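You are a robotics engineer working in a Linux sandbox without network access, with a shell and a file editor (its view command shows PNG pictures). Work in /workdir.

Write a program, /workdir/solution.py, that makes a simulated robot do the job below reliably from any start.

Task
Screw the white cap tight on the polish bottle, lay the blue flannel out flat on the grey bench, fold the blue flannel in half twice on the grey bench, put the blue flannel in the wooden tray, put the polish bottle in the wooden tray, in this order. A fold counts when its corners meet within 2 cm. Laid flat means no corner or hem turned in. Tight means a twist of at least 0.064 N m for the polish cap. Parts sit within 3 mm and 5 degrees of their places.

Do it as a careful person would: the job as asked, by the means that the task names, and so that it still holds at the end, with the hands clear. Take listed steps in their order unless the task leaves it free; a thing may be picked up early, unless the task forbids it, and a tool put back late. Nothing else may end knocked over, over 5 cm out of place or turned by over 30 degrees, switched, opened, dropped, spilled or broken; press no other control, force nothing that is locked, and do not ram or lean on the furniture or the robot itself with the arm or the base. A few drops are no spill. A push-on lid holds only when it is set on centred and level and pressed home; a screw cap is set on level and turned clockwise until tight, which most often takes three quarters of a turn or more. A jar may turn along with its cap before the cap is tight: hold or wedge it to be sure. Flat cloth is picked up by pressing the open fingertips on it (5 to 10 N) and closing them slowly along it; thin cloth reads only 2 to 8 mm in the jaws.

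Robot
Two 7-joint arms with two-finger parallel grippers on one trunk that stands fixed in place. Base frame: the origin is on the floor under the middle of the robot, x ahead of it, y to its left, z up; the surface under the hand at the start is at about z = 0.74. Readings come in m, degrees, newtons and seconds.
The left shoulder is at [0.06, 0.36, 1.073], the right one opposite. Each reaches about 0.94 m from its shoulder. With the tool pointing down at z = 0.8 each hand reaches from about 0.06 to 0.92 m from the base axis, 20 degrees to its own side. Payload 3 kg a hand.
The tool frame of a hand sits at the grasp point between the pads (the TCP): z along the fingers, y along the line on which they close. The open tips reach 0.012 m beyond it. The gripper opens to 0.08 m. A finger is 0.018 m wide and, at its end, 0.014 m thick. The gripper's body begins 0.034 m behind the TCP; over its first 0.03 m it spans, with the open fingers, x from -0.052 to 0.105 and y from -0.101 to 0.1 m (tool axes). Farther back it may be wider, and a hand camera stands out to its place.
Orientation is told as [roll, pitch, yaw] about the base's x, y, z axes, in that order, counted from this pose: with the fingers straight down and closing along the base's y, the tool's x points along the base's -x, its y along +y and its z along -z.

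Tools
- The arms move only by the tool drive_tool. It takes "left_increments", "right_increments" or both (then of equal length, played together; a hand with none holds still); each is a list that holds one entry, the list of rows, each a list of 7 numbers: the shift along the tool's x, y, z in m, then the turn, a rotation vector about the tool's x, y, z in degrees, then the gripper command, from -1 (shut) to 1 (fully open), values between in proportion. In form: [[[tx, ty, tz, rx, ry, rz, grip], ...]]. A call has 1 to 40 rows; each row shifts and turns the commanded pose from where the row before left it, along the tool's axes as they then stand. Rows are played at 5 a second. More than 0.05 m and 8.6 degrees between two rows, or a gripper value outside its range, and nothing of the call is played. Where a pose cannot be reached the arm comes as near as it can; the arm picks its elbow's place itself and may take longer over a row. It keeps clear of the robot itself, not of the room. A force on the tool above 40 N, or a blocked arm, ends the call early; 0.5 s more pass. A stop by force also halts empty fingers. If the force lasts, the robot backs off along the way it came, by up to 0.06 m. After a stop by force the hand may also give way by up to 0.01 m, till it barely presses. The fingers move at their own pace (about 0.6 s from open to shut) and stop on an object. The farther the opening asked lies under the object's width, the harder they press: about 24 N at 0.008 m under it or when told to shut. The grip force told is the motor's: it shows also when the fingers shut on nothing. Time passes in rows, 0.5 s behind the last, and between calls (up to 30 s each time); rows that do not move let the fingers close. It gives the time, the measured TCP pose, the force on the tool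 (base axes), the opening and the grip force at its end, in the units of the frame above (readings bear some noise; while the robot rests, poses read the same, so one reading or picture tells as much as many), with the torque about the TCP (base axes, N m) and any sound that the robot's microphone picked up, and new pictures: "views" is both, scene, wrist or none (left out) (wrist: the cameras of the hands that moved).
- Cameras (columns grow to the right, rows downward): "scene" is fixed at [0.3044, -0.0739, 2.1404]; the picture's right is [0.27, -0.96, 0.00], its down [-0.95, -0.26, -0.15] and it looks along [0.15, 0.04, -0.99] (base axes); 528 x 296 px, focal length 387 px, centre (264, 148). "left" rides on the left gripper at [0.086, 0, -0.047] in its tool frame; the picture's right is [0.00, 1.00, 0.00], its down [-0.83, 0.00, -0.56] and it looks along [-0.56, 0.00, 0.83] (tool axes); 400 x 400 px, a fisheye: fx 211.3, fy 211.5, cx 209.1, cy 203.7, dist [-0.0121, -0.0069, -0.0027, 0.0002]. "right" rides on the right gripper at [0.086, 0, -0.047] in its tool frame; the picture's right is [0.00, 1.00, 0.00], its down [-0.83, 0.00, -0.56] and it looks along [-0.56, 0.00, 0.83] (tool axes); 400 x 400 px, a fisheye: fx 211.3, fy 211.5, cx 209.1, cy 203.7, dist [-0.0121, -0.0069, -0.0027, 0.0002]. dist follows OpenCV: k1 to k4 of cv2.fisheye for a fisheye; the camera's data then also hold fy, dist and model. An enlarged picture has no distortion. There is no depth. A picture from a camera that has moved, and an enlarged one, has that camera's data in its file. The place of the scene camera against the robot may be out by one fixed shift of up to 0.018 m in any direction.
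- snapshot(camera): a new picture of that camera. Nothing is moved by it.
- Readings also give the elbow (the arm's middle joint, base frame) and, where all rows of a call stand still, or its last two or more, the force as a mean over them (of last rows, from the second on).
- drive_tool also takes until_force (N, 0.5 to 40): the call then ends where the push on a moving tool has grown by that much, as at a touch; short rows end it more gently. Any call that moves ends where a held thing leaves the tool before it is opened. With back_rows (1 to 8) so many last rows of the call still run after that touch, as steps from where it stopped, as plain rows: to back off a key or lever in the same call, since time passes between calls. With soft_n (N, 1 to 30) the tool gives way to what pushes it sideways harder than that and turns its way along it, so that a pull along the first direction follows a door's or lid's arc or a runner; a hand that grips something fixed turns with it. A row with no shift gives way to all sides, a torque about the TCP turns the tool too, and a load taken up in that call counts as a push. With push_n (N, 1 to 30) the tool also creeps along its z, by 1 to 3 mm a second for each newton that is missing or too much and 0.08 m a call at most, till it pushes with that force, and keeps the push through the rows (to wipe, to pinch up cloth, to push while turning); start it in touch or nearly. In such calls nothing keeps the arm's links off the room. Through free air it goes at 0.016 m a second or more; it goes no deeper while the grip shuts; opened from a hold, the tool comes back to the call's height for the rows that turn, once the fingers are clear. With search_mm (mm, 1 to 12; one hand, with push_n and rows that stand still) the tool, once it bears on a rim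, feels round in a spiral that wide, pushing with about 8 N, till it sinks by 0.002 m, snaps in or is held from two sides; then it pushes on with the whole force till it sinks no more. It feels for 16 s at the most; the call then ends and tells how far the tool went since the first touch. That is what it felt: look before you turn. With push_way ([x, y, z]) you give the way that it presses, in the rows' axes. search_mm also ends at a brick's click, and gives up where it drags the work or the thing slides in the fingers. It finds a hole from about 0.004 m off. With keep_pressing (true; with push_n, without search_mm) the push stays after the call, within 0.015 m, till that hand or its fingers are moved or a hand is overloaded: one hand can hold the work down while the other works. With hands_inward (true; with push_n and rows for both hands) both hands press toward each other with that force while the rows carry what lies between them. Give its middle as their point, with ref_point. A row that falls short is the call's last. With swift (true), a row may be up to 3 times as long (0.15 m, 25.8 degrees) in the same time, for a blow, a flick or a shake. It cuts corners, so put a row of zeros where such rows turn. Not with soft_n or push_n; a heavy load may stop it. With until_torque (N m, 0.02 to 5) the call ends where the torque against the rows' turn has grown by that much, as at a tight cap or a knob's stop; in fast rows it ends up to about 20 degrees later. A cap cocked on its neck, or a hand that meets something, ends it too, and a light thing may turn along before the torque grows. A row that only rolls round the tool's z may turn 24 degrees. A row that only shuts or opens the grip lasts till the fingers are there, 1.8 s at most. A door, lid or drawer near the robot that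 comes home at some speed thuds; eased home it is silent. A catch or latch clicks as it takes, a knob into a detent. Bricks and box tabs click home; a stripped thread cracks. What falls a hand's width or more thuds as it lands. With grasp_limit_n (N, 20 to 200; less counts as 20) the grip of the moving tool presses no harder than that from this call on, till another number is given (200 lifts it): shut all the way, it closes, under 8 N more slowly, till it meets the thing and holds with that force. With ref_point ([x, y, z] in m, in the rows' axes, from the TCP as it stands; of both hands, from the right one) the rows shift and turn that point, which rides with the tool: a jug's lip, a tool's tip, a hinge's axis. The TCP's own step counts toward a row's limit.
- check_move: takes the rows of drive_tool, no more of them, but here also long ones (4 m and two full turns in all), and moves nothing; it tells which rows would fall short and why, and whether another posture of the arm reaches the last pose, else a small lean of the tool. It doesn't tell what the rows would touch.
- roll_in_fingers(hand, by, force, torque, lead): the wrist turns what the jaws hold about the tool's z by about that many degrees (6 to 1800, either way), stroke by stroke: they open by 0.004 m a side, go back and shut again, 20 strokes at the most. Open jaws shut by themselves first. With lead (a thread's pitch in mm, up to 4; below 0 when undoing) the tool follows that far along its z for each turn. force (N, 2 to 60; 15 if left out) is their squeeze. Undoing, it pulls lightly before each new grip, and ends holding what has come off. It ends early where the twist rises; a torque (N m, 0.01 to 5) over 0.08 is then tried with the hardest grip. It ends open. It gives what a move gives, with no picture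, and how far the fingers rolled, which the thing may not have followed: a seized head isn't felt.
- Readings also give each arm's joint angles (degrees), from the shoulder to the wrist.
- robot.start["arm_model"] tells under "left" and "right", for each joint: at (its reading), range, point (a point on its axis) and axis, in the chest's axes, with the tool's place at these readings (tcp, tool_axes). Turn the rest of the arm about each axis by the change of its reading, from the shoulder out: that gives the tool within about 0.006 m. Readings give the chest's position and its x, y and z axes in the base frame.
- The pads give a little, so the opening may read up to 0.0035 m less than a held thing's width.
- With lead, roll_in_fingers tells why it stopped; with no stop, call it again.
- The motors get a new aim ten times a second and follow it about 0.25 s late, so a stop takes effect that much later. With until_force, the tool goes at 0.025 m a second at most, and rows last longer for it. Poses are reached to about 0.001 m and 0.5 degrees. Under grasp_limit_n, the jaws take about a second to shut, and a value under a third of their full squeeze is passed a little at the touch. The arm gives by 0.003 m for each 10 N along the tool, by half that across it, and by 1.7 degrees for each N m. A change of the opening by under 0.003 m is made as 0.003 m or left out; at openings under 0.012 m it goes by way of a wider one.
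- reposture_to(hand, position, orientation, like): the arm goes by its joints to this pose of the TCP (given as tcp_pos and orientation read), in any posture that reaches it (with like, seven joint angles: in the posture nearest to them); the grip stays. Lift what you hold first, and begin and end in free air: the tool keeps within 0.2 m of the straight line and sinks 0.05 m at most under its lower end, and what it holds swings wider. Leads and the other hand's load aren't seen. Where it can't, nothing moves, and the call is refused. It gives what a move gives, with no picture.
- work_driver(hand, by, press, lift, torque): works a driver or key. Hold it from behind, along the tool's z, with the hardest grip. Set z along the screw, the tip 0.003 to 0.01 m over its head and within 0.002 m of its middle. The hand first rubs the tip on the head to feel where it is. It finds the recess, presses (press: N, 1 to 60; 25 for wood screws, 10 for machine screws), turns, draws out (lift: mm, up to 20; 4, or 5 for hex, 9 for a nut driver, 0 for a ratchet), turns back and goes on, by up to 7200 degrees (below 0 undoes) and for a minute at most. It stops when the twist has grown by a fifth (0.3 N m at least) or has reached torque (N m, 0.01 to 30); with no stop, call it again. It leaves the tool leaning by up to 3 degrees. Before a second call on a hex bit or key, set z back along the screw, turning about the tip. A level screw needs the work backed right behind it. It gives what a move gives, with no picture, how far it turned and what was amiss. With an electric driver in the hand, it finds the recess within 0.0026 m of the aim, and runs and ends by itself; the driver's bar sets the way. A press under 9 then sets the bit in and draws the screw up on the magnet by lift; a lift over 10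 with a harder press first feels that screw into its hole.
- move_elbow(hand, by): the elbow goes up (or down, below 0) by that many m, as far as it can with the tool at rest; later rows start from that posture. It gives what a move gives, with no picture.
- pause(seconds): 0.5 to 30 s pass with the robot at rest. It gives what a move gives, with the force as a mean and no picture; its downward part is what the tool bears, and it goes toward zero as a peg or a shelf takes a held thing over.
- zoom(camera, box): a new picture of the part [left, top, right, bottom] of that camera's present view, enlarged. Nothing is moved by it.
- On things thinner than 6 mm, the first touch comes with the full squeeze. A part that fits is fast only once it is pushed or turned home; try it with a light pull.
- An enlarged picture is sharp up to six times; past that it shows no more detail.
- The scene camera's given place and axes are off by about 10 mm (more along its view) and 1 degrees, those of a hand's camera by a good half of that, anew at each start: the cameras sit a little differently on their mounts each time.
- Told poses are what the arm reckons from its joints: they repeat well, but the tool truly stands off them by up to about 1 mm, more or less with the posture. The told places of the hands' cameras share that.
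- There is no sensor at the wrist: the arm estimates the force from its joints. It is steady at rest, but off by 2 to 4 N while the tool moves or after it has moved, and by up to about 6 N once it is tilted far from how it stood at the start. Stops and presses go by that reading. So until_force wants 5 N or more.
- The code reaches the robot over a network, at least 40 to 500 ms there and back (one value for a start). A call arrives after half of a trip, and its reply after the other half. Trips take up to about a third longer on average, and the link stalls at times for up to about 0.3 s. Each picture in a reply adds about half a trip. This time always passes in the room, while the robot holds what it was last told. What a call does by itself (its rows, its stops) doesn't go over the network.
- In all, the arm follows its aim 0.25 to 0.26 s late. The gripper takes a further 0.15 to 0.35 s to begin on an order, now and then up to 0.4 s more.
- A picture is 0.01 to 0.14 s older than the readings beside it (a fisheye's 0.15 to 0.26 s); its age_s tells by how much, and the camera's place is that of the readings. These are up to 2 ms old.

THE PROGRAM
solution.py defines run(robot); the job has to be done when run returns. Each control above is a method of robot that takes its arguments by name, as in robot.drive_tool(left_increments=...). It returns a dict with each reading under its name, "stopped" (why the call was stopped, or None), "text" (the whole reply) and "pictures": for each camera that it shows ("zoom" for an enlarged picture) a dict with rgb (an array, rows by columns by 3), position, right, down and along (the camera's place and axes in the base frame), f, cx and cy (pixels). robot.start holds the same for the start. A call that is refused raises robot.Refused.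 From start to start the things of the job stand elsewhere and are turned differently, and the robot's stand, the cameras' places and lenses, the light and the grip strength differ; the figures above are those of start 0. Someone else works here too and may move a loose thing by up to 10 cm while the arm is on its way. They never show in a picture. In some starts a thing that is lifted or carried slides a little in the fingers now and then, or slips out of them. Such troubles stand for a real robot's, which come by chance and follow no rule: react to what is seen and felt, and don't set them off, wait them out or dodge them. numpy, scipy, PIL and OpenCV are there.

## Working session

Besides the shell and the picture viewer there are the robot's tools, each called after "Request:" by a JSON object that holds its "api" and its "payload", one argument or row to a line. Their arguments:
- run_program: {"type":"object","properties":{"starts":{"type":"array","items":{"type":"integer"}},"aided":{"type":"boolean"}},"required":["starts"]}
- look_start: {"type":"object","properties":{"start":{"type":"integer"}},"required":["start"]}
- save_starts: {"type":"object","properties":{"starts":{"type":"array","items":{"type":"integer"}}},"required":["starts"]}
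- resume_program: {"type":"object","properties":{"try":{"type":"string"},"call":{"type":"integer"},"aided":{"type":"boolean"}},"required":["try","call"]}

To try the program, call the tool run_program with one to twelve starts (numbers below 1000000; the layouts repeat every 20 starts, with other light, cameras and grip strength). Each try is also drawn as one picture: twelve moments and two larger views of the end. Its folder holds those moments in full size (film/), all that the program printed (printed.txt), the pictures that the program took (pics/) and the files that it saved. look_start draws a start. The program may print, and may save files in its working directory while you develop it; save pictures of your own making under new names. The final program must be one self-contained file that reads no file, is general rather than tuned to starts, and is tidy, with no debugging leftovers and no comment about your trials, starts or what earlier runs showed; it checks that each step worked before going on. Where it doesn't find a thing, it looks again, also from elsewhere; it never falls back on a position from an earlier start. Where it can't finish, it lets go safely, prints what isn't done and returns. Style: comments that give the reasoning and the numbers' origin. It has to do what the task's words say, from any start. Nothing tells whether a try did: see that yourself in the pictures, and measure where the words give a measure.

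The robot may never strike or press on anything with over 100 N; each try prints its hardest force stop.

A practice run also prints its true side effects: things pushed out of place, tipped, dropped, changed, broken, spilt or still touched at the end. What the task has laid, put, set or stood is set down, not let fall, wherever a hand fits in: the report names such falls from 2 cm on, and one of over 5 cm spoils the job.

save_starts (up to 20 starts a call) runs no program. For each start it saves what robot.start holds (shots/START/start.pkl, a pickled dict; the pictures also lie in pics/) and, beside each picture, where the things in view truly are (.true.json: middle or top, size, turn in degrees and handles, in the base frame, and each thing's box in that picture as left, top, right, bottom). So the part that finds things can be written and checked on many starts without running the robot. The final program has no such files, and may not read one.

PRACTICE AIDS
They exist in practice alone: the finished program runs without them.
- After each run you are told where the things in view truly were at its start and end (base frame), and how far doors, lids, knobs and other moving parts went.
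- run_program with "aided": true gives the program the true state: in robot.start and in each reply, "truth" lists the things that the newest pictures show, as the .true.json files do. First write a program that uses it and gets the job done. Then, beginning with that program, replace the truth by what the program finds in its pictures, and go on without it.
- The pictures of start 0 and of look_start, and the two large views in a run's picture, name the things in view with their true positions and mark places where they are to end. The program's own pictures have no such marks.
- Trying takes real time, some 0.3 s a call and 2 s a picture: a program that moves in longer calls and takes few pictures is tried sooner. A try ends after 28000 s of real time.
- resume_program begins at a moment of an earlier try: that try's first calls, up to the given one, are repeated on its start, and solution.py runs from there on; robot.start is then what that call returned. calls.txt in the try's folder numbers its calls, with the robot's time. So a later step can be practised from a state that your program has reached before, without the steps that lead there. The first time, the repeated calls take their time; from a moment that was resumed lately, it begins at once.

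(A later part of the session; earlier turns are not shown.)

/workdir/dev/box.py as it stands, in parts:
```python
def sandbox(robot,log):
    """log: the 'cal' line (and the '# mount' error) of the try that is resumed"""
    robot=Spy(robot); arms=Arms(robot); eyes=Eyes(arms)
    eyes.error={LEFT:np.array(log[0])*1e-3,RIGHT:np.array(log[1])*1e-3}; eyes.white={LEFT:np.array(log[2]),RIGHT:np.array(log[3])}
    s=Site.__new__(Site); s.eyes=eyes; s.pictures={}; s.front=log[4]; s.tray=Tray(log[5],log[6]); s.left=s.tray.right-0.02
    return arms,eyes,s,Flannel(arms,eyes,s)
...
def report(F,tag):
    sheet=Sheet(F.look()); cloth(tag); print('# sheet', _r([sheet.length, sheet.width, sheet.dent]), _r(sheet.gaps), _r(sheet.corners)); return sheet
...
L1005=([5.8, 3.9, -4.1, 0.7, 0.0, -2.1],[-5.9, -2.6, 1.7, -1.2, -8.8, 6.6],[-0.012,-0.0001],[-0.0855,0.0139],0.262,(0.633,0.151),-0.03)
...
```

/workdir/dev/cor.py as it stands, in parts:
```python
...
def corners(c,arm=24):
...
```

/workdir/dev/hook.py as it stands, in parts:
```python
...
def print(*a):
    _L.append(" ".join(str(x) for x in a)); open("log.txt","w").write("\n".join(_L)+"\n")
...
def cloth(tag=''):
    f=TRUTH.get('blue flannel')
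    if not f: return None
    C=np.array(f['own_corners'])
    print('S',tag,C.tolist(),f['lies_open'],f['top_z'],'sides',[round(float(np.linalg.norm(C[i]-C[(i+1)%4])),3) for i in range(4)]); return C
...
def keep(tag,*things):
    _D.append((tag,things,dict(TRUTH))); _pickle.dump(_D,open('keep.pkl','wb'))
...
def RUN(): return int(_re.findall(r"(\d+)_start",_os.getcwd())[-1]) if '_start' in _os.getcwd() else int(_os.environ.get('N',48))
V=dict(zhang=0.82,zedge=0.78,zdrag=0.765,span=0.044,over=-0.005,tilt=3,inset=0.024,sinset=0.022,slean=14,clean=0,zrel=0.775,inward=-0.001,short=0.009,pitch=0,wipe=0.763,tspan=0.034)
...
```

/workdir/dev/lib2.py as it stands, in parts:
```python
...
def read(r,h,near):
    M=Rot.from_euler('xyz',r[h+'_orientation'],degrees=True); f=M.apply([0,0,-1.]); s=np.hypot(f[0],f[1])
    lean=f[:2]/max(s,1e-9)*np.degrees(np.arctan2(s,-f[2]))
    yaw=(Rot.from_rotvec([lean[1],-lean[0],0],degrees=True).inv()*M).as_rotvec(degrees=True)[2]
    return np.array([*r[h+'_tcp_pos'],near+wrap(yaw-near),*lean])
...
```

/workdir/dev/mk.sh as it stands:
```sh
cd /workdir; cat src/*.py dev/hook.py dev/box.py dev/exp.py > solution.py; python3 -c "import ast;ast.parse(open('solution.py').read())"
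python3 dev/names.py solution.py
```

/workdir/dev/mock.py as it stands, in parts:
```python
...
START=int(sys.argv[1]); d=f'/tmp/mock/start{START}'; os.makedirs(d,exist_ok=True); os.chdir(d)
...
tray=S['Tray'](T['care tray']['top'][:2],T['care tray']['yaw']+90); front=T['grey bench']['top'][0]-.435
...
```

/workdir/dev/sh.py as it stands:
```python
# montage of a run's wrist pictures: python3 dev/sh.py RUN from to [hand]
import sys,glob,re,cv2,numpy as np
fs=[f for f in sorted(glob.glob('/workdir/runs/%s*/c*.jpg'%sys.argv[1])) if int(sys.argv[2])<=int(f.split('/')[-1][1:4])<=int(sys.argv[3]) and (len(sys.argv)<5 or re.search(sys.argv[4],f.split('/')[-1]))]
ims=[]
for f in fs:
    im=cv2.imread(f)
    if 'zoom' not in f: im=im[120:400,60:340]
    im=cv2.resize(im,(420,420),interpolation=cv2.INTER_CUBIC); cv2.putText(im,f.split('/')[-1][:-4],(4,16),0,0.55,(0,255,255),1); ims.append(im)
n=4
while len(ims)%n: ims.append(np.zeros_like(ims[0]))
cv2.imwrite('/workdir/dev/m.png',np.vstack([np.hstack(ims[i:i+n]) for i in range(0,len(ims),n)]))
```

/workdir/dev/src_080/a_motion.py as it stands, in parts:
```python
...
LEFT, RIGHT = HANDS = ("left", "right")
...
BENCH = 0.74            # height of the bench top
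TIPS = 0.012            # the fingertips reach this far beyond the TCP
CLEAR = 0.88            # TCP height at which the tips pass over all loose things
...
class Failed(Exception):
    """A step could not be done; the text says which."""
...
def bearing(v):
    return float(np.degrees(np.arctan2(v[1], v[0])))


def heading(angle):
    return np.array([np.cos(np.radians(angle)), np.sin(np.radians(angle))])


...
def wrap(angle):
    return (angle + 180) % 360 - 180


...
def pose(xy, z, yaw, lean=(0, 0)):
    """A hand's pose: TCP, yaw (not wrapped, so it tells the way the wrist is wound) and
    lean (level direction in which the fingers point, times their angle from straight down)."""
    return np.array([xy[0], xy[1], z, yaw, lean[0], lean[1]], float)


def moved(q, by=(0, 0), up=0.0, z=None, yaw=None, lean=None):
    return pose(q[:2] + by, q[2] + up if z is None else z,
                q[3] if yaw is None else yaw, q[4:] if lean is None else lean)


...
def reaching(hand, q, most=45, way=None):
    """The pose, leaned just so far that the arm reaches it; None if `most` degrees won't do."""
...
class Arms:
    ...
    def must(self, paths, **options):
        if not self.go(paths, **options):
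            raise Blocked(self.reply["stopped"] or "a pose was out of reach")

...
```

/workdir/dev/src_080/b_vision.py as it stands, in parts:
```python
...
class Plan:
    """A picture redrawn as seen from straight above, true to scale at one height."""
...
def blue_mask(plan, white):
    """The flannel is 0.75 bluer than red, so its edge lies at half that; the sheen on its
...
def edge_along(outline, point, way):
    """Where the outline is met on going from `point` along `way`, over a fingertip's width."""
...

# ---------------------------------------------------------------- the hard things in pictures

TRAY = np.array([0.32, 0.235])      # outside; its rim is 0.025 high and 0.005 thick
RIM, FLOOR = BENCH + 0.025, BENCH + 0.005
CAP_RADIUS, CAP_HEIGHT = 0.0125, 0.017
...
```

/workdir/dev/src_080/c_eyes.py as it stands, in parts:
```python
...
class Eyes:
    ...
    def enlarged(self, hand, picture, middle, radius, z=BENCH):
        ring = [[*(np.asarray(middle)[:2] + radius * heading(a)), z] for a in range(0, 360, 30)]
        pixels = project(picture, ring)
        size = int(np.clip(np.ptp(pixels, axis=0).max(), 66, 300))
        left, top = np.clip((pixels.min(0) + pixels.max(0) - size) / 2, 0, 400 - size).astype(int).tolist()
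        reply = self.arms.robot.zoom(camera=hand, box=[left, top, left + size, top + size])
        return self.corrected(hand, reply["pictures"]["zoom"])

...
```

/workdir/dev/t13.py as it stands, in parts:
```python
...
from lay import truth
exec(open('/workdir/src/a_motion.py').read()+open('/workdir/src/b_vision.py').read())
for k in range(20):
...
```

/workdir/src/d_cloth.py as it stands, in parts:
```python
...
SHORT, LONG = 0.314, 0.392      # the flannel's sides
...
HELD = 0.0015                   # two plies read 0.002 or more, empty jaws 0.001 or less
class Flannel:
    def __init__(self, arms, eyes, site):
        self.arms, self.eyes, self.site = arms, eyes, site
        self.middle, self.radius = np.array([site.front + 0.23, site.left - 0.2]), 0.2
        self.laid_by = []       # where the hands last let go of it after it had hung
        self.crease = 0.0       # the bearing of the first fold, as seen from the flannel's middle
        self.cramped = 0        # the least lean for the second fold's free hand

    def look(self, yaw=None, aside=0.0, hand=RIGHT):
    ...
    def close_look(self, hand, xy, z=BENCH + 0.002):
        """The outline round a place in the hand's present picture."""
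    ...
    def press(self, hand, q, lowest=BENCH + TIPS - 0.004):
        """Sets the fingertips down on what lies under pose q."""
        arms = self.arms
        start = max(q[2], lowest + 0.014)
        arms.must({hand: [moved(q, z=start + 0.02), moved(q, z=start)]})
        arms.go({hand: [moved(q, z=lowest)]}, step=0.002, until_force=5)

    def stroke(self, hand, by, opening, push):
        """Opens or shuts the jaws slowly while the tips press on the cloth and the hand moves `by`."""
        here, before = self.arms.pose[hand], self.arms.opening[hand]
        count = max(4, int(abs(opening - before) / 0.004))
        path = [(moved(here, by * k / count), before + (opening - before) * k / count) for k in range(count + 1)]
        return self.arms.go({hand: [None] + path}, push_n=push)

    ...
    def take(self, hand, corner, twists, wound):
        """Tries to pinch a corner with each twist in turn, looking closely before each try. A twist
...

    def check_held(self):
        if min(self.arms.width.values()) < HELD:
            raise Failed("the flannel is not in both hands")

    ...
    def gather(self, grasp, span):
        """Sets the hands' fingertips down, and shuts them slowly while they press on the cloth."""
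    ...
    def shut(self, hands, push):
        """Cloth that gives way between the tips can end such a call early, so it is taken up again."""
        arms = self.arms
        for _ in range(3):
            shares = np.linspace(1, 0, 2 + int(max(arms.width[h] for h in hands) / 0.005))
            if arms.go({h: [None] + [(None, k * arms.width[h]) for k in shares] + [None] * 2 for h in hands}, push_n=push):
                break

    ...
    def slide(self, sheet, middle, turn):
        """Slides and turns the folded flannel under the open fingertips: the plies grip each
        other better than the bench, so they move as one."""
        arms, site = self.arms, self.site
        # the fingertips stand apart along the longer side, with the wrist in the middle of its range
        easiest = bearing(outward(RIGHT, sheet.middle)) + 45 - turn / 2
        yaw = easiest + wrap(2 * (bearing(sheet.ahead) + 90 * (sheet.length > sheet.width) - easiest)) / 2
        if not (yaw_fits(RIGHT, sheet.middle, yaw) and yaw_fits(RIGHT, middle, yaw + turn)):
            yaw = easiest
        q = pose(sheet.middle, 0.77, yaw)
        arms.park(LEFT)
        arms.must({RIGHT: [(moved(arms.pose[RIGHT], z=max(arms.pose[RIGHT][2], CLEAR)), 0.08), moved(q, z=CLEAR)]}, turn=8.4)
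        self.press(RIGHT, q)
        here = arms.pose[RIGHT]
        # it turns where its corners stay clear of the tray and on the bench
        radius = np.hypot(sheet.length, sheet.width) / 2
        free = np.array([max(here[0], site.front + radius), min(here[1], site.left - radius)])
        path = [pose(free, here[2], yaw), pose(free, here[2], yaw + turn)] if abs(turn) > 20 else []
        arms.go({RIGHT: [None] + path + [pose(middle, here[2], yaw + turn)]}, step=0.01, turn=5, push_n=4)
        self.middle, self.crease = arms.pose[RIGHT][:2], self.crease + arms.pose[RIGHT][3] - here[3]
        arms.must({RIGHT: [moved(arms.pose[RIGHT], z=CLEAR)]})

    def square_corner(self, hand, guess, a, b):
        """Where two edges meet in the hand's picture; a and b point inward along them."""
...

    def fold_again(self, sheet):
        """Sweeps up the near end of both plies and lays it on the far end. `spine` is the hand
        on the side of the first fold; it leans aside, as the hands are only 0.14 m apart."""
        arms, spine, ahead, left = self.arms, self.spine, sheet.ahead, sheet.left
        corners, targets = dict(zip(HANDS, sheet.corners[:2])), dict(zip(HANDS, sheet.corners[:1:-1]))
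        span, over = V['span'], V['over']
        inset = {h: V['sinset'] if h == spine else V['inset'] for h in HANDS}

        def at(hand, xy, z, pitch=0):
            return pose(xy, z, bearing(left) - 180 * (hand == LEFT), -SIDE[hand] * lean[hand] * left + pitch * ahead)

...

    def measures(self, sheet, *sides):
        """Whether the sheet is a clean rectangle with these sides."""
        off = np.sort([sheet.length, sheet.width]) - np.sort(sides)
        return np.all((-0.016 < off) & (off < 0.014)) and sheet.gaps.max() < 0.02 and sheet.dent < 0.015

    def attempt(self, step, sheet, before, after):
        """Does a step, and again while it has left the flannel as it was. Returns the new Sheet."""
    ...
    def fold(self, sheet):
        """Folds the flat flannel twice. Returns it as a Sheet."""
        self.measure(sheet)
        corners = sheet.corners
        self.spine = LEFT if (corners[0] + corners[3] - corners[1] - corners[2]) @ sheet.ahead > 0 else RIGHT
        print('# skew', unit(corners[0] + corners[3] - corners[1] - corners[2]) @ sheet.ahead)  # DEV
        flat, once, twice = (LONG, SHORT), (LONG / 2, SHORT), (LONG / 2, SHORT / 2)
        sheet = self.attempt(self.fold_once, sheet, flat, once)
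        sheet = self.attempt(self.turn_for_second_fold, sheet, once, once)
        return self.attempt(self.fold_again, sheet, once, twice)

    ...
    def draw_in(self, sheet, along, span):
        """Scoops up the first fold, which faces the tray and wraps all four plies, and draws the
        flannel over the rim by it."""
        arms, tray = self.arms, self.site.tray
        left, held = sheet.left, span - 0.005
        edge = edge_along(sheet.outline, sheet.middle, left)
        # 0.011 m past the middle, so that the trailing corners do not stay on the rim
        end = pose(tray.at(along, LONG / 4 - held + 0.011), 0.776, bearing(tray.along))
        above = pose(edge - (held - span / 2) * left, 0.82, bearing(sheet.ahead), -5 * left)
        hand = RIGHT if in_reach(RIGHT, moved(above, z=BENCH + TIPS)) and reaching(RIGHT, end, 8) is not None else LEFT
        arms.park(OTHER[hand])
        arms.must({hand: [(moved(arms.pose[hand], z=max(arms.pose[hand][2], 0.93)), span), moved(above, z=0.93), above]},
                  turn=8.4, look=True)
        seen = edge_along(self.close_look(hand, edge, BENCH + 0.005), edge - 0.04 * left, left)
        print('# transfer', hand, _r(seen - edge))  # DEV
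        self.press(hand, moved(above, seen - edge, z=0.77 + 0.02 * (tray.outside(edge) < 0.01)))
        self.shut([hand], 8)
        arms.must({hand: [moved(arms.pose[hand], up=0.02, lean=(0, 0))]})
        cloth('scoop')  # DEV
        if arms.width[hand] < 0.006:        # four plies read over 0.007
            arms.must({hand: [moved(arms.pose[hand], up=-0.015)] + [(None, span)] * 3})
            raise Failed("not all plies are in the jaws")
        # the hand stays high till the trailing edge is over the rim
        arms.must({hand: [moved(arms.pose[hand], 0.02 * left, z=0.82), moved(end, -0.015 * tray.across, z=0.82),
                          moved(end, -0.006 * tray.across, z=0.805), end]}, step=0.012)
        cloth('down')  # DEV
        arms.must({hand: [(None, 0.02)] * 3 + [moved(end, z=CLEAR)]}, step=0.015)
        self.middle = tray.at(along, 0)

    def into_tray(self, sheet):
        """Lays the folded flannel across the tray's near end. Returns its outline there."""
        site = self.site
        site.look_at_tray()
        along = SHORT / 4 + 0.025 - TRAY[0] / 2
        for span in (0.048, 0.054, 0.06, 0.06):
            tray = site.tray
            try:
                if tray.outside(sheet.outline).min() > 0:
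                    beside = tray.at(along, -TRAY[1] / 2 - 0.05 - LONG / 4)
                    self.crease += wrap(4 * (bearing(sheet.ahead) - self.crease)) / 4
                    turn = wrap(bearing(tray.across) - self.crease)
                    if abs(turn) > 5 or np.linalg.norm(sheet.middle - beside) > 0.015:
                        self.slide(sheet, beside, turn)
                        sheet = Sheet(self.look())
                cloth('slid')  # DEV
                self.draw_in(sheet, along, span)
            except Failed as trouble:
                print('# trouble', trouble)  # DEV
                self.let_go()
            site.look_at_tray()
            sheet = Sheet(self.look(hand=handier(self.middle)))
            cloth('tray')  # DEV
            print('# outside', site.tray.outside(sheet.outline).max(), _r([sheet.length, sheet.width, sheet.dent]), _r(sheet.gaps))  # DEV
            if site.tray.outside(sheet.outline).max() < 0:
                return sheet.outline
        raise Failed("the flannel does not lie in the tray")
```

View /workdir/dev/m.png

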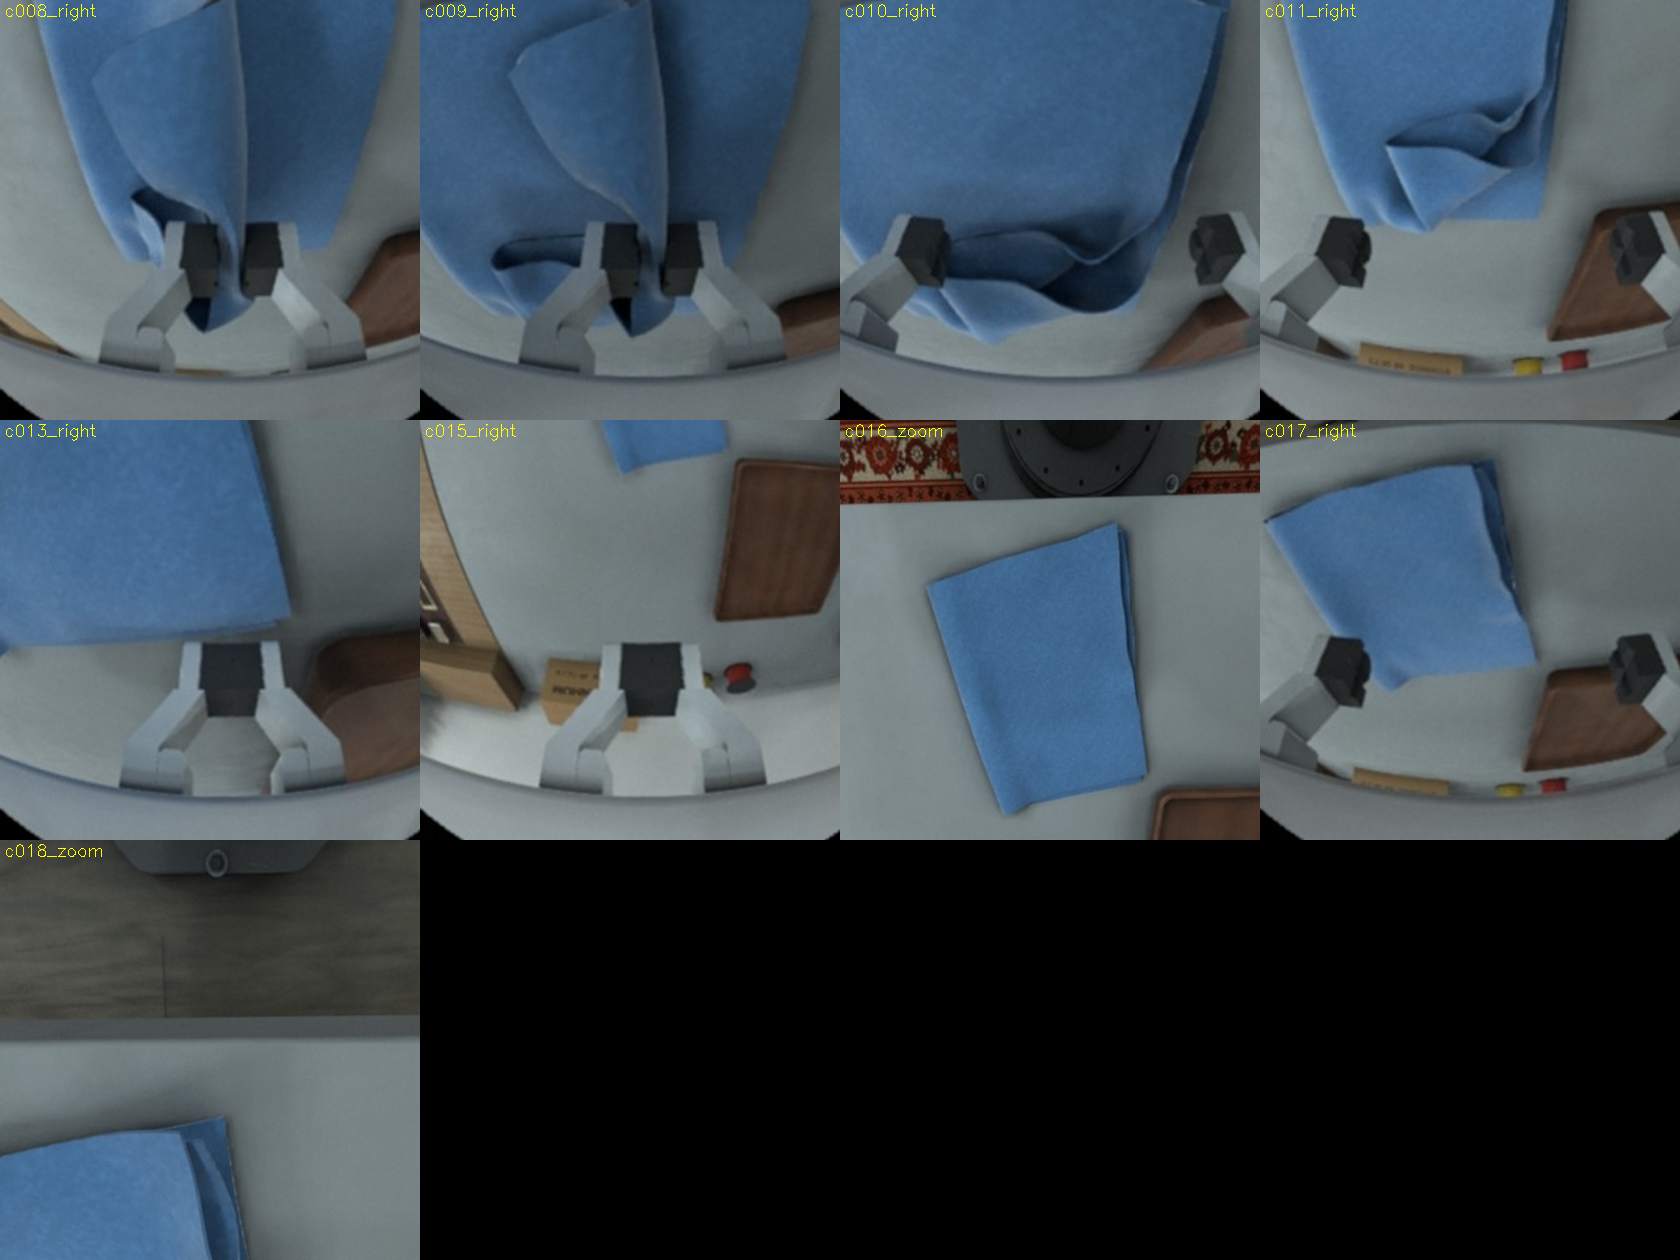

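```bash
cd /workdir; cp -r src dev/src_085; cat > /tmp/ed.py <<'E'
import re
s=open('/workdir/src/d_cloth.py').read()
a=s.index('    def fold_again(self, sheet):'); b=s.index('    def measures(self')
s=s[:a]+'''    def ledge(self, corner, along, inward):
        """How plainly the upper ply's hem shows as a step, 2 to 14 mm inside the outline by a corner."""
        arms, eyes = self.arms, self.eyes
        middle = corner + 0.035 * along
        # seen from outside, the gap under that hem shows
        arms.must({RIGHT: [(moved(arms.pose[RIGHT], z=0.9), 0.08),
                           pose(middle + 0.045 * along - 0.06 * inward, 0.88, bearing(along))]}, turn=8.4, look=True)
        picture = eyes.enlarged(RIGHT, eyes.picture(RIGHT), middle, 0.05)
        keep('ledge', picture, eyes.white[RIGHT], corner, along, inward)  # DEV
        return ledge_step(picture, eyes.white[RIGHT], corner, along, inward)

    def fold_again(self, sheet):
        """Sweeps up one end of both plies and lays it on the other. The first fold leaves the plies
        a few millimetres askew, and the outer ply of this fold loses about 0.014 m on its way round,
        so the end at which the lower ply stands out is the one to take."""
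        arms, ahead = self.arms, sheet.ahead
        at_left, at_right = (self.ledge(sheet.corners[k], ahead, side * sheet.left) for k, side in ((0, -1), (1, 1)))
        print('# ledge', at_left, at_right)  # DEV
        side = V.get('way') or (-1 if at_left > 1.2 * at_right else 1)
        way, (target, corner) = side * sheet.left, sheet.corners[:2][::side]
        span, over, yaw = V['span'], V['over'], bearing(ahead)
        held = span + over
        q = pose(corner + (held - span / 2) * way + V['inset'] * ahead, 0.87, yaw, V['tilt'] * way)
        arms.must({RIGHT: [(moved(arms.pose[RIGHT], z=CLEAR), span), q]}, look=True)
        outline = self.close_look(RIGHT, q[:2] - 0.04 * ahead, BENCH + 0.003)
        inside = q[:2] + 0.02 * way
        edge = edge_along(outline, inside - 0.02 * ahead, -way) + 0.02 * ahead
        inset = (inside - edge_along(outline, inside, -ahead)) @ ahead
        self.gather({RIGHT: moved(q, edge + (held - span / 2) * way - q[:2], z=BENCH + TIPS)}, span)
        radius, lifted = SHORT / 2 - held, arms.pose[RIGHT][:2]

        def carry(base, sense, angles):
            arms.must({RIGHT: [pose(base + sense * radius * (1 - np.cos(a)) * way,
                                    max(V['zrel'], BENCH + TIPS + 0.9 * radius * np.sin(a)), yaw)
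                               for a in np.radians(angles)]}, step=0.018, look=True)
            cloth('carry')  # DEV
            if arms.width[RIGHT] < 0.005:       # a loop of two plies reads 0.007
                raise Failed("not both plies are in the jaws")

        carry(lifted, 1, [0, 30, 60, 90])
        target = target - span / 2 * way        # the sweep has drawn the flannel along
        for angles in ([70, 45], [25, 0]):
            target = self.square_corner(RIGHT, target, -way, ahead)
            carry(target + (inset + V['inward']) * ahead - (held + V['short']) * way, -1, angles)
        arms.must({RIGHT: [(None, 0.08)] * 4}, look=True)
        cloth('opened')  # DEV
        self.middle, self.radius = target - SHORT / 4 * way + LONG / 4 * ahead, 0.15
        self.creases = [yaw, bearing(-way)]
        # The corner on the first fold is stiff and stays curled up: it is brushed over.
        start = pose(target + V['w0'] * ahead - 0.11 * way, 0.81, yaw)
        arms.must({RIGHT: [moved(arms.pose[RIGHT], z=0.82), (moved(start, z=0.82), 0.0), moved(start, z=V['wipe'])]})
        arms.must({RIGHT: [pose(target + V['w1'] * ahead + 0.01 * way, V['wipe'], yaw)]}, step=0.012, look=True)
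        cloth('wiped')  # DEV
        arms.must({RIGHT: [moved(arms.pose[RIGHT], z=CLEAR)]})

'''+s[b:]
a=s.index('        corners = sheet.corners\n        self.spine'); b=s.index('        flat, once, twice')
s=s[:a]+s[b:]
s=s.replace("        sheet = self.attempt(self.turn_for_second_fold, sheet, once, once)\n","")
s=s.replace("""        self.crease = 0.0       # the bearing of the first fold, as seen from the flannel's middle
        self.cramped = 0        # the least lean for the second fold's free hand
""","""        self.creases = [0.0, -90.0]       # the bearings of the folds, as seen from the flannel's middle
""")
s=s.replace("self.middle, self.crease = arms.pose[RIGHT][:2], self.crease + arms.pose[RIGHT][3] - here[3]","self.middle, self.creases = arms.pose[RIGHT][:2], [c + arms.pose[RIGHT][3] - here[3] for c in self.creases]")
s=s.replace("""                    beside = tray.at(along, -TRAY[1] / 2 - 0.05 - LONG / 4)
                    self.crease += wrap(4 * (bearing(sheet.ahead) - self.crease)) / 4
                    turn = wrap(bearing(tray.across) - self.crease)
""","""                    beside = tray.at(along, -TRAY[1] / 2 - 0.05 - [LONG, SHORT][V['F']] / 4)
                    self.creases = [c + wrap(4 * (bearing(sheet.ahead) - c)) / 4 for c in self.creases]
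                    turn = wrap(bearing(tray.across) - self.creases[V['F']])
""")
s=s.replace("along = SHORT / 4 + 0.025 - TRAY[0] / 2","along = [SHORT, LONG][V['F']] / 4 + 0.025 - TRAY[0] / 2")
s=s.replace("for span in (0.048, 0.054, 0.06, 0.06):","for span in V['tspan'] + np.array([0, 0.006, 0.012, 0.012]):")
s=s.replace("end = pose(tray.at(along, LONG / 4 - held + 0.011), 0.776","end = pose(tray.at(along, V['lead'] - held), 0.776")
s=s.replace("0.82, bearing(sheet.ahead), -5 * left)","0.82, bearing(sheet.ahead), -V['ttilt'] * left)")
s=s.replace("reaching(RIGHT, end, 8) is not None","reaching(RIGHT, end, 15) is not None")
s=s.replace("self.shut([hand], 8)","self.shut([hand], V['tpush'])")
open('/workdir/src/d_cloth.py','w').write(s)
s=open('/workdir/src/b_vision.py').read()
s=s.replace('''

# ---------------------------------------------------------------- the hard things in pictures
''','''

def ledge_step(picture, white, corner, along, inward):
    """The mean size of the greatest step in brightness that runs beside a hem, just inside it."""
    plan = Plan([picture], corner + 0.035 * along, 0.06, BENCH + 0.003, 0.0005)
    across, lengthwise = np.meshgrid(np.arange(-0.012, 0.03, plan.grain), np.arange(0.008, 0.065, plan.grain))
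    places = corner + across[..., None] * inward + lengthwise[..., None] * along
    pixel = ((places - plan.origin) / plan.grain - 0.5).astype("f4")
    level, blue = (cv2.remap(image.astype("f4"), pixel[..., 0], pixel[..., 1], cv2.INTER_LINEAR)
                   for image in (np.log(plan.rgb[..., 2].clip(0) + 8), blue_mask(plan, white)))
    step = np.abs(gaussian_filter1d(gaussian_filter1d(level, 8, axis=0), 1.2, axis=1, order=1))
    depth = np.cumsum(blue, axis=1) * plan.grain
    return np.where((depth > 0.002) & (depth < 0.014), step, 0).max(1).mean()


# ---------------------------------------------------------------- the hard things in pictures
''')
open('/workdir/src/b_vision.py','w').write(s)
s=open('/workdir/dev/hook.py').read()
s=re.sub(r"V=dict\(.*\)","V=dict(zhang=0.82,zedge=0.78,zdrag=0.765,span=0.044,over=-0.005,tilt=3,inset=0.08,zrel=0.775,inward=-0.001,short=0.004,wipe=0.768,w0=0.13,w1=0.19,F=1,tspan=0.04,ttilt=5,tpush=8,lead=0.09)",s)
open('/workdir/dev/hook.py','w').write(s)
E
python3 /tmp/ed.py; cat > dev/exp086.py <<'E'
def overbend(F,sheet,a=0.013,w=(0.030,0.016,0.034),side=0.014):
    arms=F.arms
    way=-heading(F.creases[1]+wrap(4*(bearing(sheet.ahead)-F.creases[1]))/4); ahead=heading(F.creases[0]+wrap(4*(bearing(sheet.ahead)-F.creases[0]))/4)
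    c=max(sheet.corners,key=lambda p:p@(way-ahead))
    q=pose(c-(a+w[0]/2)*way+side*ahead,0.86,bearing(ahead))
    arms.must({RIGHT:[(moved(arms.pose[RIGHT],z=CLEAR),w[0]),q]},look=True)
    c2=F.square_corner(RIGHT,c,-way,ahead)
    F.press(RIGHT,moved(q,c2-c,z=0.775)); cloth('pressed')
    F.stroke(RIGHT,np.zeros(2),w[1],5); cloth('bent')
    F.stroke(RIGHT,np.zeros(2),w[2],5); cloth('unbent')
    arms.must({RIGHT:[moved(arms.pose[RIGHT],z=0.86)]},look=True); cloth('lifted')
VAR={86:dict(bend=1,tray=1)}
def run(robot):
    arms,eyes,site,F=sandbox(robot,globals().get('L%d'%START,L1005)); n=RUN()
    F.middle,F.radius=np.array([site.front+0.11,site.left-0.19]),0.21
    V.update(VAR.get(n,VAR[86])); print('# variant',VAR.get(n))
    try:
        sheet=report(F,'fold_once')
        F.fold_again(sheet)
        sheet=report(F,'fold_again')
        if V.get('bend'):
            overbend(F,sheet,**V.get('bendargs',{})); sheet=report(F,'bent')
        if V.get('tray'): F.into_tray(sheet)
    except Failed as e: print('FAILED',e)
E
cp dev/exp086.py dev/exp.py; sh dev/mk.sh; cat dev/mock.py
```

```text
# kinematic stand-in for smoke tests: python3 dev/mock.py START
import sys,os,pickle,numpy as np,cv2
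sys.path.insert(0,'/workdir/dev'); from lay import truth
from scipy.spatial.transform import Rotation as Rot
START=int(sys.argv[1]); d=f'/tmp/mock/start{START}'; os.makedirs(d,exist_ok=True); os.chdir(d)
S={}; exec(compile(open('/workdir/solution.py').read(),'solution.py','exec'),S)
T=truth(START%20); st=pickle.load(open(f'/workdir/shots/{START%20}/start.pkl','rb'))
W=dict(cloth=np.array(T['blue flannel']['own_corners'])[[3,0,2],:2],bottle=np.array(T['polish bottle']['centre'][:2]),cap=np.array([*T['polish cap']['centre'][:2],.757]) if 'polish cap' in T else np.array([.44,.05,.757]),capped=False,turned=0)
tray=S['Tray'](T['care tray']['top'][:2],T['care tray']['yaw']+90); front=T['grey bench']['top'][0]-.435
def rect(c,yaw,l,w): u=S['heading'](yaw); v=S['leftward'](u); return np.array([c-u*l/2+v*w/2,c-u*l/2-v*w/2,c+u*l/2-v*w/2,c+u*l/2+v*w/2])
def render(p,n):
    px=np.stack(np.meshgrid(np.arange(n),np.arange(n)),-1); q=(px-[p['cx'],p['cy']])/p['f']
    if p.get('model'): r=np.linalg.norm(q,axis=-1,keepdims=True)+1e-9; v=np.dstack([q/r*np.sin(r),np.cos(r)])
    else: v=np.dstack([q,np.ones((n,n))])
    v=v@np.array([p['right'],p['down'],p['along']]); at=lambda z:p['position'][:2]+v[...,:2]*((z-p['position'][2])/np.minimum(v[...,2:],-1e-3))
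    im=np.full((n,n,3),120,'u1'); im[at(.74)[...,0]<front]=(50,40,35); im[tray.outside(at(.765))<0]=(85,55,42)
    xy=at(.742); C=W['cloth']; sd=np.array([(xy-a)@S['leftward'](b-a) for a,b in zip(C,np.roll(C,-1,0))]); im[((sd>0).all(0)|(sd<0).all(0))&(xy[...,0]>front)]=(50,85,130)
    im[np.linalg.norm(at(W['cap'][2])-W['cap'][:2],axis=-1)<.0125]=215
    for z in np.arange(.74,.826,.004): im[np.linalg.norm(at(z)-W['bottle'],axis=-1)<.021]=(95,45,12)
    im[np.linalg.norm(at(.845)-W['bottle'],axis=-1)<.011]=(95,45,12)
    im[np.linalg.norm(at(.848 if W['capped'] else .8455)-W['bottle'],axis=-1)<(.0125 if W['capped'] else .0082)]=215
    return im
class Robot:
    class Refused(Exception): pass
    def __init__(s):
        s.t=0; s.p={h:np.array(st[h+'_tcp_pos']) for h in S['HANDS']}; s.R={h:np.diag([-1.,1,-1]) for h in s.p}; s.w={h:.08 for h in s.p}; s.yaw={h:0. for h in s.p}; s.held={h:None for h in s.p}
        s.start=dict(st,**s.reply([])); s.start['pictures']=st['pictures']
    def cam(s,h):
        R=s.R[h]; return dict(position=s.p[h]+R@[.086,0,-.047],right=R@[0,1,0],down=R@[-.829,0,-.559],along=R@[-.559,0,.829],f=211.,fy=211.,cx=205.,cy=203.,dist=[0,0,0,0],model='fisheye')
    def reply(s,views,stopped=None,text=''):
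        r=dict(time_s=s.t,stopped=stopped,text=text,pictures={})
        for h in s.p:
            r[h+'_tcp_pos']=s.p[h].copy(); r[h+'_orientation']=Rot.from_matrix(s.R[h]@np.diag([-1.,1,-1])).as_euler('xyz',degrees=True); r[h+'_width']=max(s.w[h],{'cap':.024,'bottle':.041,None:.007}[s.held[h]])
            r[h+'_grasp_force']=0; r[h+'_contact_force']=[0,0,0]; r[h+'_ft_torque']=[0,0,0]
            j=S['SIDE'][h]*(s.yaw[h]-S['bearing'](S['outward'](h,s.p[h]))); r[h+'_joint angles']=[0]*6+[j]
            if not -209<j<119: print('JOINT7',h,round(j),sys._getframe(5).f_code.co_name)
            if h in views: c=s.cam(h); r['pictures'][h]=dict(c,rgb=render(c,400))
        C=W['cloth'] if len(W['cloth'])==4 else W['cloth'][[0,1,2,2]]
        r['truth']=[v for k,v in T.items() if k!='blue flannel']+[dict(T['blue flannel'],own_corners=np.c_[C,[.741]*4].tolist())]
        return r
    def drive_tool(s,views=None,**k):
        hs=[h for h in s.p if h+'_increments' in k]; stop=None
        for h in hs:
            rows=k[h+'_increments'][0]; assert 0<len(rows)<=40; s.t+=.2*len(rows)/len(hs)+.5
            for r in rows:
                r=np.array(r); assert np.linalg.norm(r[:3])<=.05 and abs(r[6])<=1+1e-9 and (np.linalg.norm(r[3:6])<=8.6 or (np.linalg.norm(np.r_[r[:3]*100,r[3:5]])<1e-3 and abs(r[5])<=24)),r
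                s.p[h]=s.p[h]+s.R[h]@r[:3]; s.R[h]=s.R[h]@Rot.from_rotvec(r[3:6],degrees=True).as_matrix(); s.yaw[h]-=r[5]; w0=s.w[h]; s.w[h]=(r[6]+1)*.04
                onb=np.linalg.norm(s.p[h][:2]-W['bottle'])<.008; floor=.752
                if s.w[h]<.02<w0 and not s.held[h]:
                    if onb and s.p[h][2]<.83: s.held[h]='bottle'
                    elif np.linalg.norm(s.p[h]-W['cap'])<.012: s.held[h]='cap'
                if s.held[h]=='cap' and s.w[h]>.026 and not W['capped']: W['cap'][2]=.757+.005*(tray.outside(W['cap'][:2])<0)
                if s.w[h]>{'cap':.026,'bottle':.043,None:0}[s.held[h]]: s.held[h]=None
                if s.held[h]=='bottle': W['bottle']=s.p[h][:2].copy(); floor=.819+.005*(tray.outside(W['bottle'])<0)
                if s.held[h]=='cap' and not W['capped']:
                    W['cap']=s.p[h]+[0,0,.002]
                    if onb and s.p[h][2]<.852: W['capped']=True
                if W['capped']: W['cap']=np.append(W['bottle'],.848)
                if onb and s.held[h]=='cap': floor=.8505 if W['turned']<200 else .8475; W['turned']+=r[5]
                elif onb and s.w[h]<.01 and not s.held[h]: floor=.861
                if s.p[h][2]<floor and (k.get('until_force') or k.get('push_n')):
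                    s.p[h][2]=floor
                    if k.get('until_force'): stop='the push grew'; break
        return s.reply(hs if views else [],stop)
    def check_move(s,**k): return dict(text='ok')
    def snapshot(s,camera): return s.reply([camera]) if camera!='scene' else dict(s.reply([]),pictures=st['pictures'])
    def pause(s,seconds): return s.reply([])
    def zoom(s,camera,box):
        c=s.cam(camera); q=(np.array([box[0]+box[2],box[1]+box[3]])/2-[c['cx'],c['cy']])/211; r=np.linalg.norm(q)+1e-9
        a=np.append(q/r*np.sin(r),np.cos(r))@np.array([c['right'],c['down'],c['along']]); rt=S['unit'](np.cross(c['down'],a))
        z=dict(position=c['position'],along=a,right=rt,down=np.cross(a,rt),cx=250.,cy=250.,f=250/np.tan((box[2]-box[0])/2/211)); return dict(s.reply([]),pictures={'zoom':dict(z,rgb=render(z,500))})
F=S['Flannel']; R=Robot()
def after(name,fn):
    old=getattr(F,name)
    def new(self,*a,**k): r=old(self,*a,**k); fn(self,*a); return r
    setattr(F,name,new)
after('bring_near',lambda f,c,o:W.update(cloth=W['cloth']+R.p['right'][:2]-c.tip))
after('hang_and_lay',lambda f,a:W.update(cloth=rect((R.p['left']+R.p['right'])[:2]/2-[.196,0],0,.389,.311)))
after('draw_on',lambda f,s,by:W.update(cloth=W['cloth']+[by,0]))
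after('fold_once',lambda f,*a:W.update(cloth=rect(f.middle,0,.196,.311)))
after('fold_again',lambda f,*a:W.update(cloth=rect(f.middle,0,.157,.196)))
after('slide',lambda f,s,m,t:W.update(cloth=rect(m,t+S['bearing'](s.ahead),s.length,s.width)))
after('draw_in',lambda f,*a:W.update(cloth=rect(tray.at(-.056,0),S['bearing'](tray.along),.157,.196)))
if os.environ.get('BOX'): W['cloth']=rect(np.array([0.51,-0.30]),0,.314,.196) if os.environ['BOX']=='1' else np.array([[.304,-.189],[.288,-.503],[.679,-.527],[.693,-.222]])
S['run'](R); print(START,'t=%.0f'%R.t)
if os.path.exists('log.txt'): print(*[l[:150] for l in open('log.txt').read().split('\n') if l.startswith(tuple(sys.argv[2:]) or ('FAILED','Not'))],sep='\n')
```

```bash
cd /workdir; grep -h '# swept' runs/08*/log.txt runs/07*/log.txt | sed 's/.*{/{/' | sort | uniq | head -30; sed -i "s/W.update(cloth=rect(f.middle,0,.157,.196))/W.update(cloth=rect(f.middle,0,.196,.157))/; s/rect(tray.at(-.056,0),S\['bearing'\](tray.along),.157,.196)/rect(tray.at(-.04,0),S['bearing'](tray.along),.196,.157)/" dev/mock.py; sed -i "s/^S\['run'\](R)/if os.environ.get('BOX')=='3': W['cloth']=rect(np.array([0.386,-0.155]),0,.196,.314)\nS['run'](R)/" dev/mock.py; BOX=3 N=86 python3 dev/mock.py 1005 FAILED Not '#'
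```

```text
{'left': 0.0023, 'right': 0.0035}
{'left': 0.0028, 'right': 0.0035}
{'left': 0.0037, 'right': 0.0061}
{'left': 0.0037, 'right': 0.007}
{'left': 0.0042, 'right': 0.0066}
{'left': 0.0043, 'right': 0.0063}
{'left': 0.005, 'right': 0.0066}
{'left': 0.005, 'right': 0.007}
{'left': 0.0054, 'right': 0.0068}
{'left': 0.0063, 'right': 0.0061}
{'left': 0.0064, 'right': 0.0029}
{'left': 0.0066, 'right': 0.0063}
{'left': 0.0066, 'right': 0.0067}
{'left': 0.0066, 'right': 0.0073}
{'left': 0.0066, 'right': 0.007}
{'left': 0.0067, 'right': 0.0064}
{'left': 0.0069, 'right': 0.0067}
{'left': 0.0082, 'right': 0.0074}
{'left': 0.0087, 'right': 0.006}
{'left': 0.0116, 'right': 0.0062}
{'left': 0.0116, 'right': 0.007}
{'left': 0.0117, 'right': 0.0069}
1005 t=120
# variant {'bend': 1, 'tray': 1}
# sheet [0.194, 0.312, 0.002] [0.0, 0.001, 0.001, 0.0] [[0.3, -0.001], [0.297, -0.313], [0.491, -0.315], [0.494, -0.002]]
# ledge 0.000120402474 0.00011407054
# sheet [0.195, 0.155, 0.001] [0.001, 0.001, 0.001, 0.001] [[0.306, -0.007], [0.306, -0.162], [0.5, -0.163], [0.501, -0.007]]
# sheet [0.194, 0.155, 0.001] [0.0, 0.001, 0.001, 0.001] [[0.307, -0.007], [0.305, -0.161], [0.5, -0.163], [0.5, -0.007]]
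# transfer right [-0.0, -0.0]
# outside -0.020912008091279966 [0.196, 0.157, 0.001] [0.001, 0.0, 0.001, 0.001]
```

```bash
cd /workdir; python3 - <<'E'
s=open('/workdir/src/d_cloth.py').read()
s=s.replace("""            if arms.width[RIGHT] < 0.005:       # a loop of two plies reads 0.007
                raise Failed("not both plies are in the jaws")
""","""            self.check_held([RIGHT])
""")
s=s.replace("""    def check_held(self):
        if min(self.arms.width.values()) < HELD:
            raise Failed("the flannel is not in both hands")""","""    def check_held(self, hands=HANDS):
        if min(self.arms.width[h] for h in hands) < HELD:
            raise Failed("the flannel has slipped from a hand")""")
open('/workdir/src/d_cloth.py','w').write(s)
E
sh dev/mk.sh
```

```text
(no output)
```

Request:
{"api": "resume_program", "payload": {
  "try": "080_start1005",
  "call": 105,
  "aided": true
}}

```text
start 1005: the program ran to its end; ended at 457 s after 78 calls; force stops 0; side effects: none; picture: runs/086_start1005/film.png
truly, at the start (base frame, m): polish bottle middle [0.4, 0.237, 0.792], turned 36.0 degrees; polish cap middle [0.41, 0.013, 0.748], turned 6.0 degrees; blue flannel middle [0.506, -0.22, 0.761], its own corners [[0.414, -0.228, 0.741], [0.495, -0.26, 0.741], [0.653, -0.213, 0.742], [0.443, -0.087, 0.741]], 26% lying open; grey bench top [0.695, 0.268, 0.74], turned -90.0 degrees; care tray top [0.633, 0.154, 0.745], turned -90.0 degrees; black power plug middle [0.463, 0.338, 0.745], turned -170.0 degrees; wooden tray middle [0.633, 0.154, 0.752], turned -90.0 degrees; black power lead middle [0.463, 0.49, 0.742]; white power plug middle [0.413, 0.331, 0.745], turned -168.0 degrees; wiring chart middle [0.833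, 0.635, 0.948], turned -90.0 degrees; white power lead middle [0.413, 0.44, 0.742]; orange patch plug middle [0.363, 0.372, 0.746], turned -160.0 degrees; pedalboard middle [0.606, 0.635, 0.78], turned -90.0 degrees
truly, at the end (base frame, m): polish bottle middle [0.399, 0.243, 0.792], turned 93.0 degrees; polish cap middle [0.399, 0.243, 0.84], turned -104.0 degrees; blue flannel middle [0.407, -0.022, 0.746], its own corners [[0.311, 0.044, 0.742], [0.314, 0.058, 0.752], [0.313, 0.001, 0.759], [0.312, 0.032, 0.741]], 24% lying open; grey bench top [0.695, 0.268, 0.74], turned -90.0 degrees; care tray top [0.633, 0.154, 0.745], turned -90.0 degrees; saddle bridge middle [0.625, -0.68, 0.746], turned -85.0 degrees; tailpiece middle [0.625, -0.615, 0.747], turned -94.0 degrees; pickup ring middle [0.745, -0.678, 0.744], turned -92.0 degrees
```

```bash
cd /workdir; python3 dev/st.py '086*' '.' '.'; python3 dev/sh.py 086 3 60 'right|zoom'
```

```text
== 086_start1005
  # variant {'bend': 1, 'tray': 1}
 fold_once 0.51 top8 z5,3,1,1 0-3 (-6,8) 1-2 (2,6) w29.4
  # sheet [0.196, 0.317, 0.002] [0.002, 0.005, 0.0, 0.002] [[0.288, 0.005], [0.288, -0.315], [0.484, -0.313], [0.484, 0.001]]
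  # ledge 0.011205191 0.020620517
 swept   0.49 top18 z7,4,1,1 0-3 (-6,8) 1-2 (0,7) w8.5
 carry   0.32 top124 z7,100,95,1 (-6,8) (27,-199) (33,-206) at (294,-18) MAX 234 w8.3
 carry   0.25 top90 z6,68,63,1 (-6,8) (11,-99) (15,-106) at (294,-18) MAX 129 w8.3
 carry   0.25 top40 z6,23,17,1 (-6,8) (3,-57) (6,-65) at (294,-18) MAX 74 w8.3
 opened  0.25 top34 z3,14,15,1 (-6,8) (-4,5) (-6,2) at (294,-18) MAX 15 w80.0
 wiped   0.25 top29 z6,22,11,1 (-7,6) (0,3) (5,-59) at (311,1) MAX 66 w0.0
 fold_again 0.26 top34 z2,19,16,1 (-6,6) (4,10) (8,-52) at (310,1) MAX 62 w0.0
  # sheet [0.198, 0.159, 0.002] [0.009, 0.004, 0.001, 0.005] [[0.303, 0.018], [0.326, -0.144], [0.523, -0.11], [0.497, 0.041]]
 pressed 0.26 top34 z3,4,6,1 (-7,7) (-1,14) (8,-53) at (311,1) MAX 67 w30.1
 bent    0.26 top34 z3,4,5,1 (-7,7) (0,14) (6,-53) at (311,7) MAX 67 w15.5
 unbent  0.26 top34 z3,3,5,1 (-7,7) (-1,14) (8,-54) at (311,-1) MAX 68 w33.8
 lifted  0.26 top34 z2,15,10,1 (-6,7) (2,13) (9,-53) at (310,-2) MAX 66 w33.9
 bent    0.26 top34 z2,15,10,1 (-6,7) (2,13) (9,-53) at (310,-2) MAX 66 w33.9
  # sheet [0.197, 0.16, 0.002] [0.008, 0.004, 0.001, 0.005] [[0.303, 0.016], [0.328, -0.147], [0.524, -0.111], [0.497, 0.041]]
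 slid    0.26 top34 z2,15,10,1 (-6,7) (2,13) (9,-53) at (310,-2) MAX 66 w29.6
  # transfer right [0.001, -0.004]
 scoop   0.24 top44 z10,39,10,1 (-7,6) (1,-1) (4,-46) at (313,8) MAX 53 w2.9
  # trouble not all plies are in the jaws
 tray    0.25 top34 z2,16,15,1 (-7,7) (0,18) (5,-44) at (312,7) MAX 62 w29.6
  # outside 0.16737741264960726 [0.196, 0.16, 0.002] [0.008, 0.003, 0.001, 0.015]
 slid    0.25 top34 z2,16,15,1 (-7,7) (0,18) (5,-44) at (312,7) MAX 62
  # transfer right [-0.0, 0.002]
 scoop   0.23 top51 z19,38,11,1 (-7,4) (1,5) (2,-45) at (311,23) MAX 56 w2.6
  # trouble not all plies are in the jaws
 tray    0.26 top35 z2,15,16,1 (-6,9) (1,19) (2,-44) at (312,16) MAX 63 w29.6
  # outside 0.16477351850819613 [0.197, 0.16, 0.001] [0.008, 0.003, 0.001, 0.015]
 slid    0.26 top35 z2,15,16,1 (-6,9) (1,19) (2,-44) at (312,16) MAX 63
  # transfer right [-0.0, 0.002]
 scoop   0.24 top43 z13,33,11,1 (-6,6) (1,8) (1,-43) at (312,24) MAX 55 w2.6
  # trouble not all plies are in the jaws
 tray    0.25 top35 z2,15,17,1 (-5,8) (3,19) (2,-42) at (312,19) MAX 61 w29.6
  # outside 0.16196943570887243 [0.197, 0.16, 0.001] [0.008, 0.002, 0.001, 0.014]
 slid    0.25 top35 z2,15,17,1 (-5,8) (3,19) (2,-42) at (312,19) MAX 61
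  # transfer right [-0.0, 0.002]
 scoop   0.22 top58 z22,40,8,2 (-1,9) (8,13) (20,-56) at (314,32) MAX 77 w3.4
  # trouble not all plies are in the jaws
 tray    0.24 top47 z2,12,19,1 (-1,12) (2,26) (1,-31) at (312,32) MAX 57 w29.6
  # outside 0.15867618023534044 [0.195, 0.152, 0.004] [0.013, 0.003, 0.002, 0.007]
  FAILED the flannel does not lie in the tray
```

```bash
cd /workdir; python3 dev/sh.py 086 3 26 'right|zoom'; grep -n "fold_again\|carry" runs/086*/log.txt | cut -c1-200
```

```text
8:7 fold_again:1208 t251+2.3(4) r[0.368, -0.299, 0.869][2, 2, 0] w44.0 F[0, -1, 0] q[3, -14, 10, 170, 12, 25, 2]  
13:11 carry:1217 t266+3.6(15) r[0.369, -0.18, 0.858][0, 0, -1] w8.3 F[0, -1, 0] q[48, -5, -19, 164, -5, 21, 34]  
14:S carry [[0.288, -0.01, 0.747], [0.321, -0.217, 0.84], [0.327, -0.224, 0.835], [0.294, -0.018, 0.741]] 0.32 0.864 sides [0.229, 0.01, 0.229, 0.012]
15:12 carry:1217 t269+2.4(13) r[0.363, -0.086, 0.827][0, 0, 0] w8.3 F[1, -2, 2] q[54, 8, -11, 154, 5, 18, 39]  
16:S carry [[0.288, -0.01, 0.746], [0.305, -0.117, 0.808], [0.309, -0.124, 0.803], [0.294, -0.018, 0.741]] 0.25 0.83 sides [0.125, 0.009, 0.124, 0.011]
17:13 carry:1217 t271+2.2(12) r[0.365, -0.053, 0.775][0, 0, 0] w8.3 F[1, 0, 0] q[55, 20, -8, 148, 12, 12, 36]  
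18:S carry [[0.288, -0.01, 0.746], [0.297, -0.075, 0.763], [0.3, -0.083, 0.757], [0.294, -0.018, 0.741]] 0.25 0.78 sides [0.068, 0.01, 0.067, 0.011]
19:14 fold_again:1228 t274+3.0(10) r[0.365, -0.052, 0.775][0, 0, 0] w80.0 F[1, 0, 1] q[55, 20, -8, 148, 12, 12, 36]  
21:15 fold_again:1234 t276+2.1(4) r[0.419, -0.12, 0.768][0, 0, 0] w0.0 F[0, 0, 2] q[45, 22, -8, 148, 15, 11, 23]  
22:16 fold_again:1235 t280+3.5(16) r[0.479, -0.0, 0.768][0, 0, 0] w0.0 F[0, -1, 0] q[52, 33, -10, 124, 14, 24, 31]  
24:17 fold_again:1237 t281+1.3(6) r[0.48, -0.001, 0.879][0, 0, 0] w0.0 F[0, 0, -1] q[56, 18, -15, 127, 8, 36, 36]  
26:S fold_again [[0.304, 0.007, 0.742], [0.314, 0.011, 0.759], [0.318, -0.051, 0.756], [0.31, 0.001, 0.741]] 0.26 0.774 sides [0.02, 0.062, 0.055, 0.009]
```

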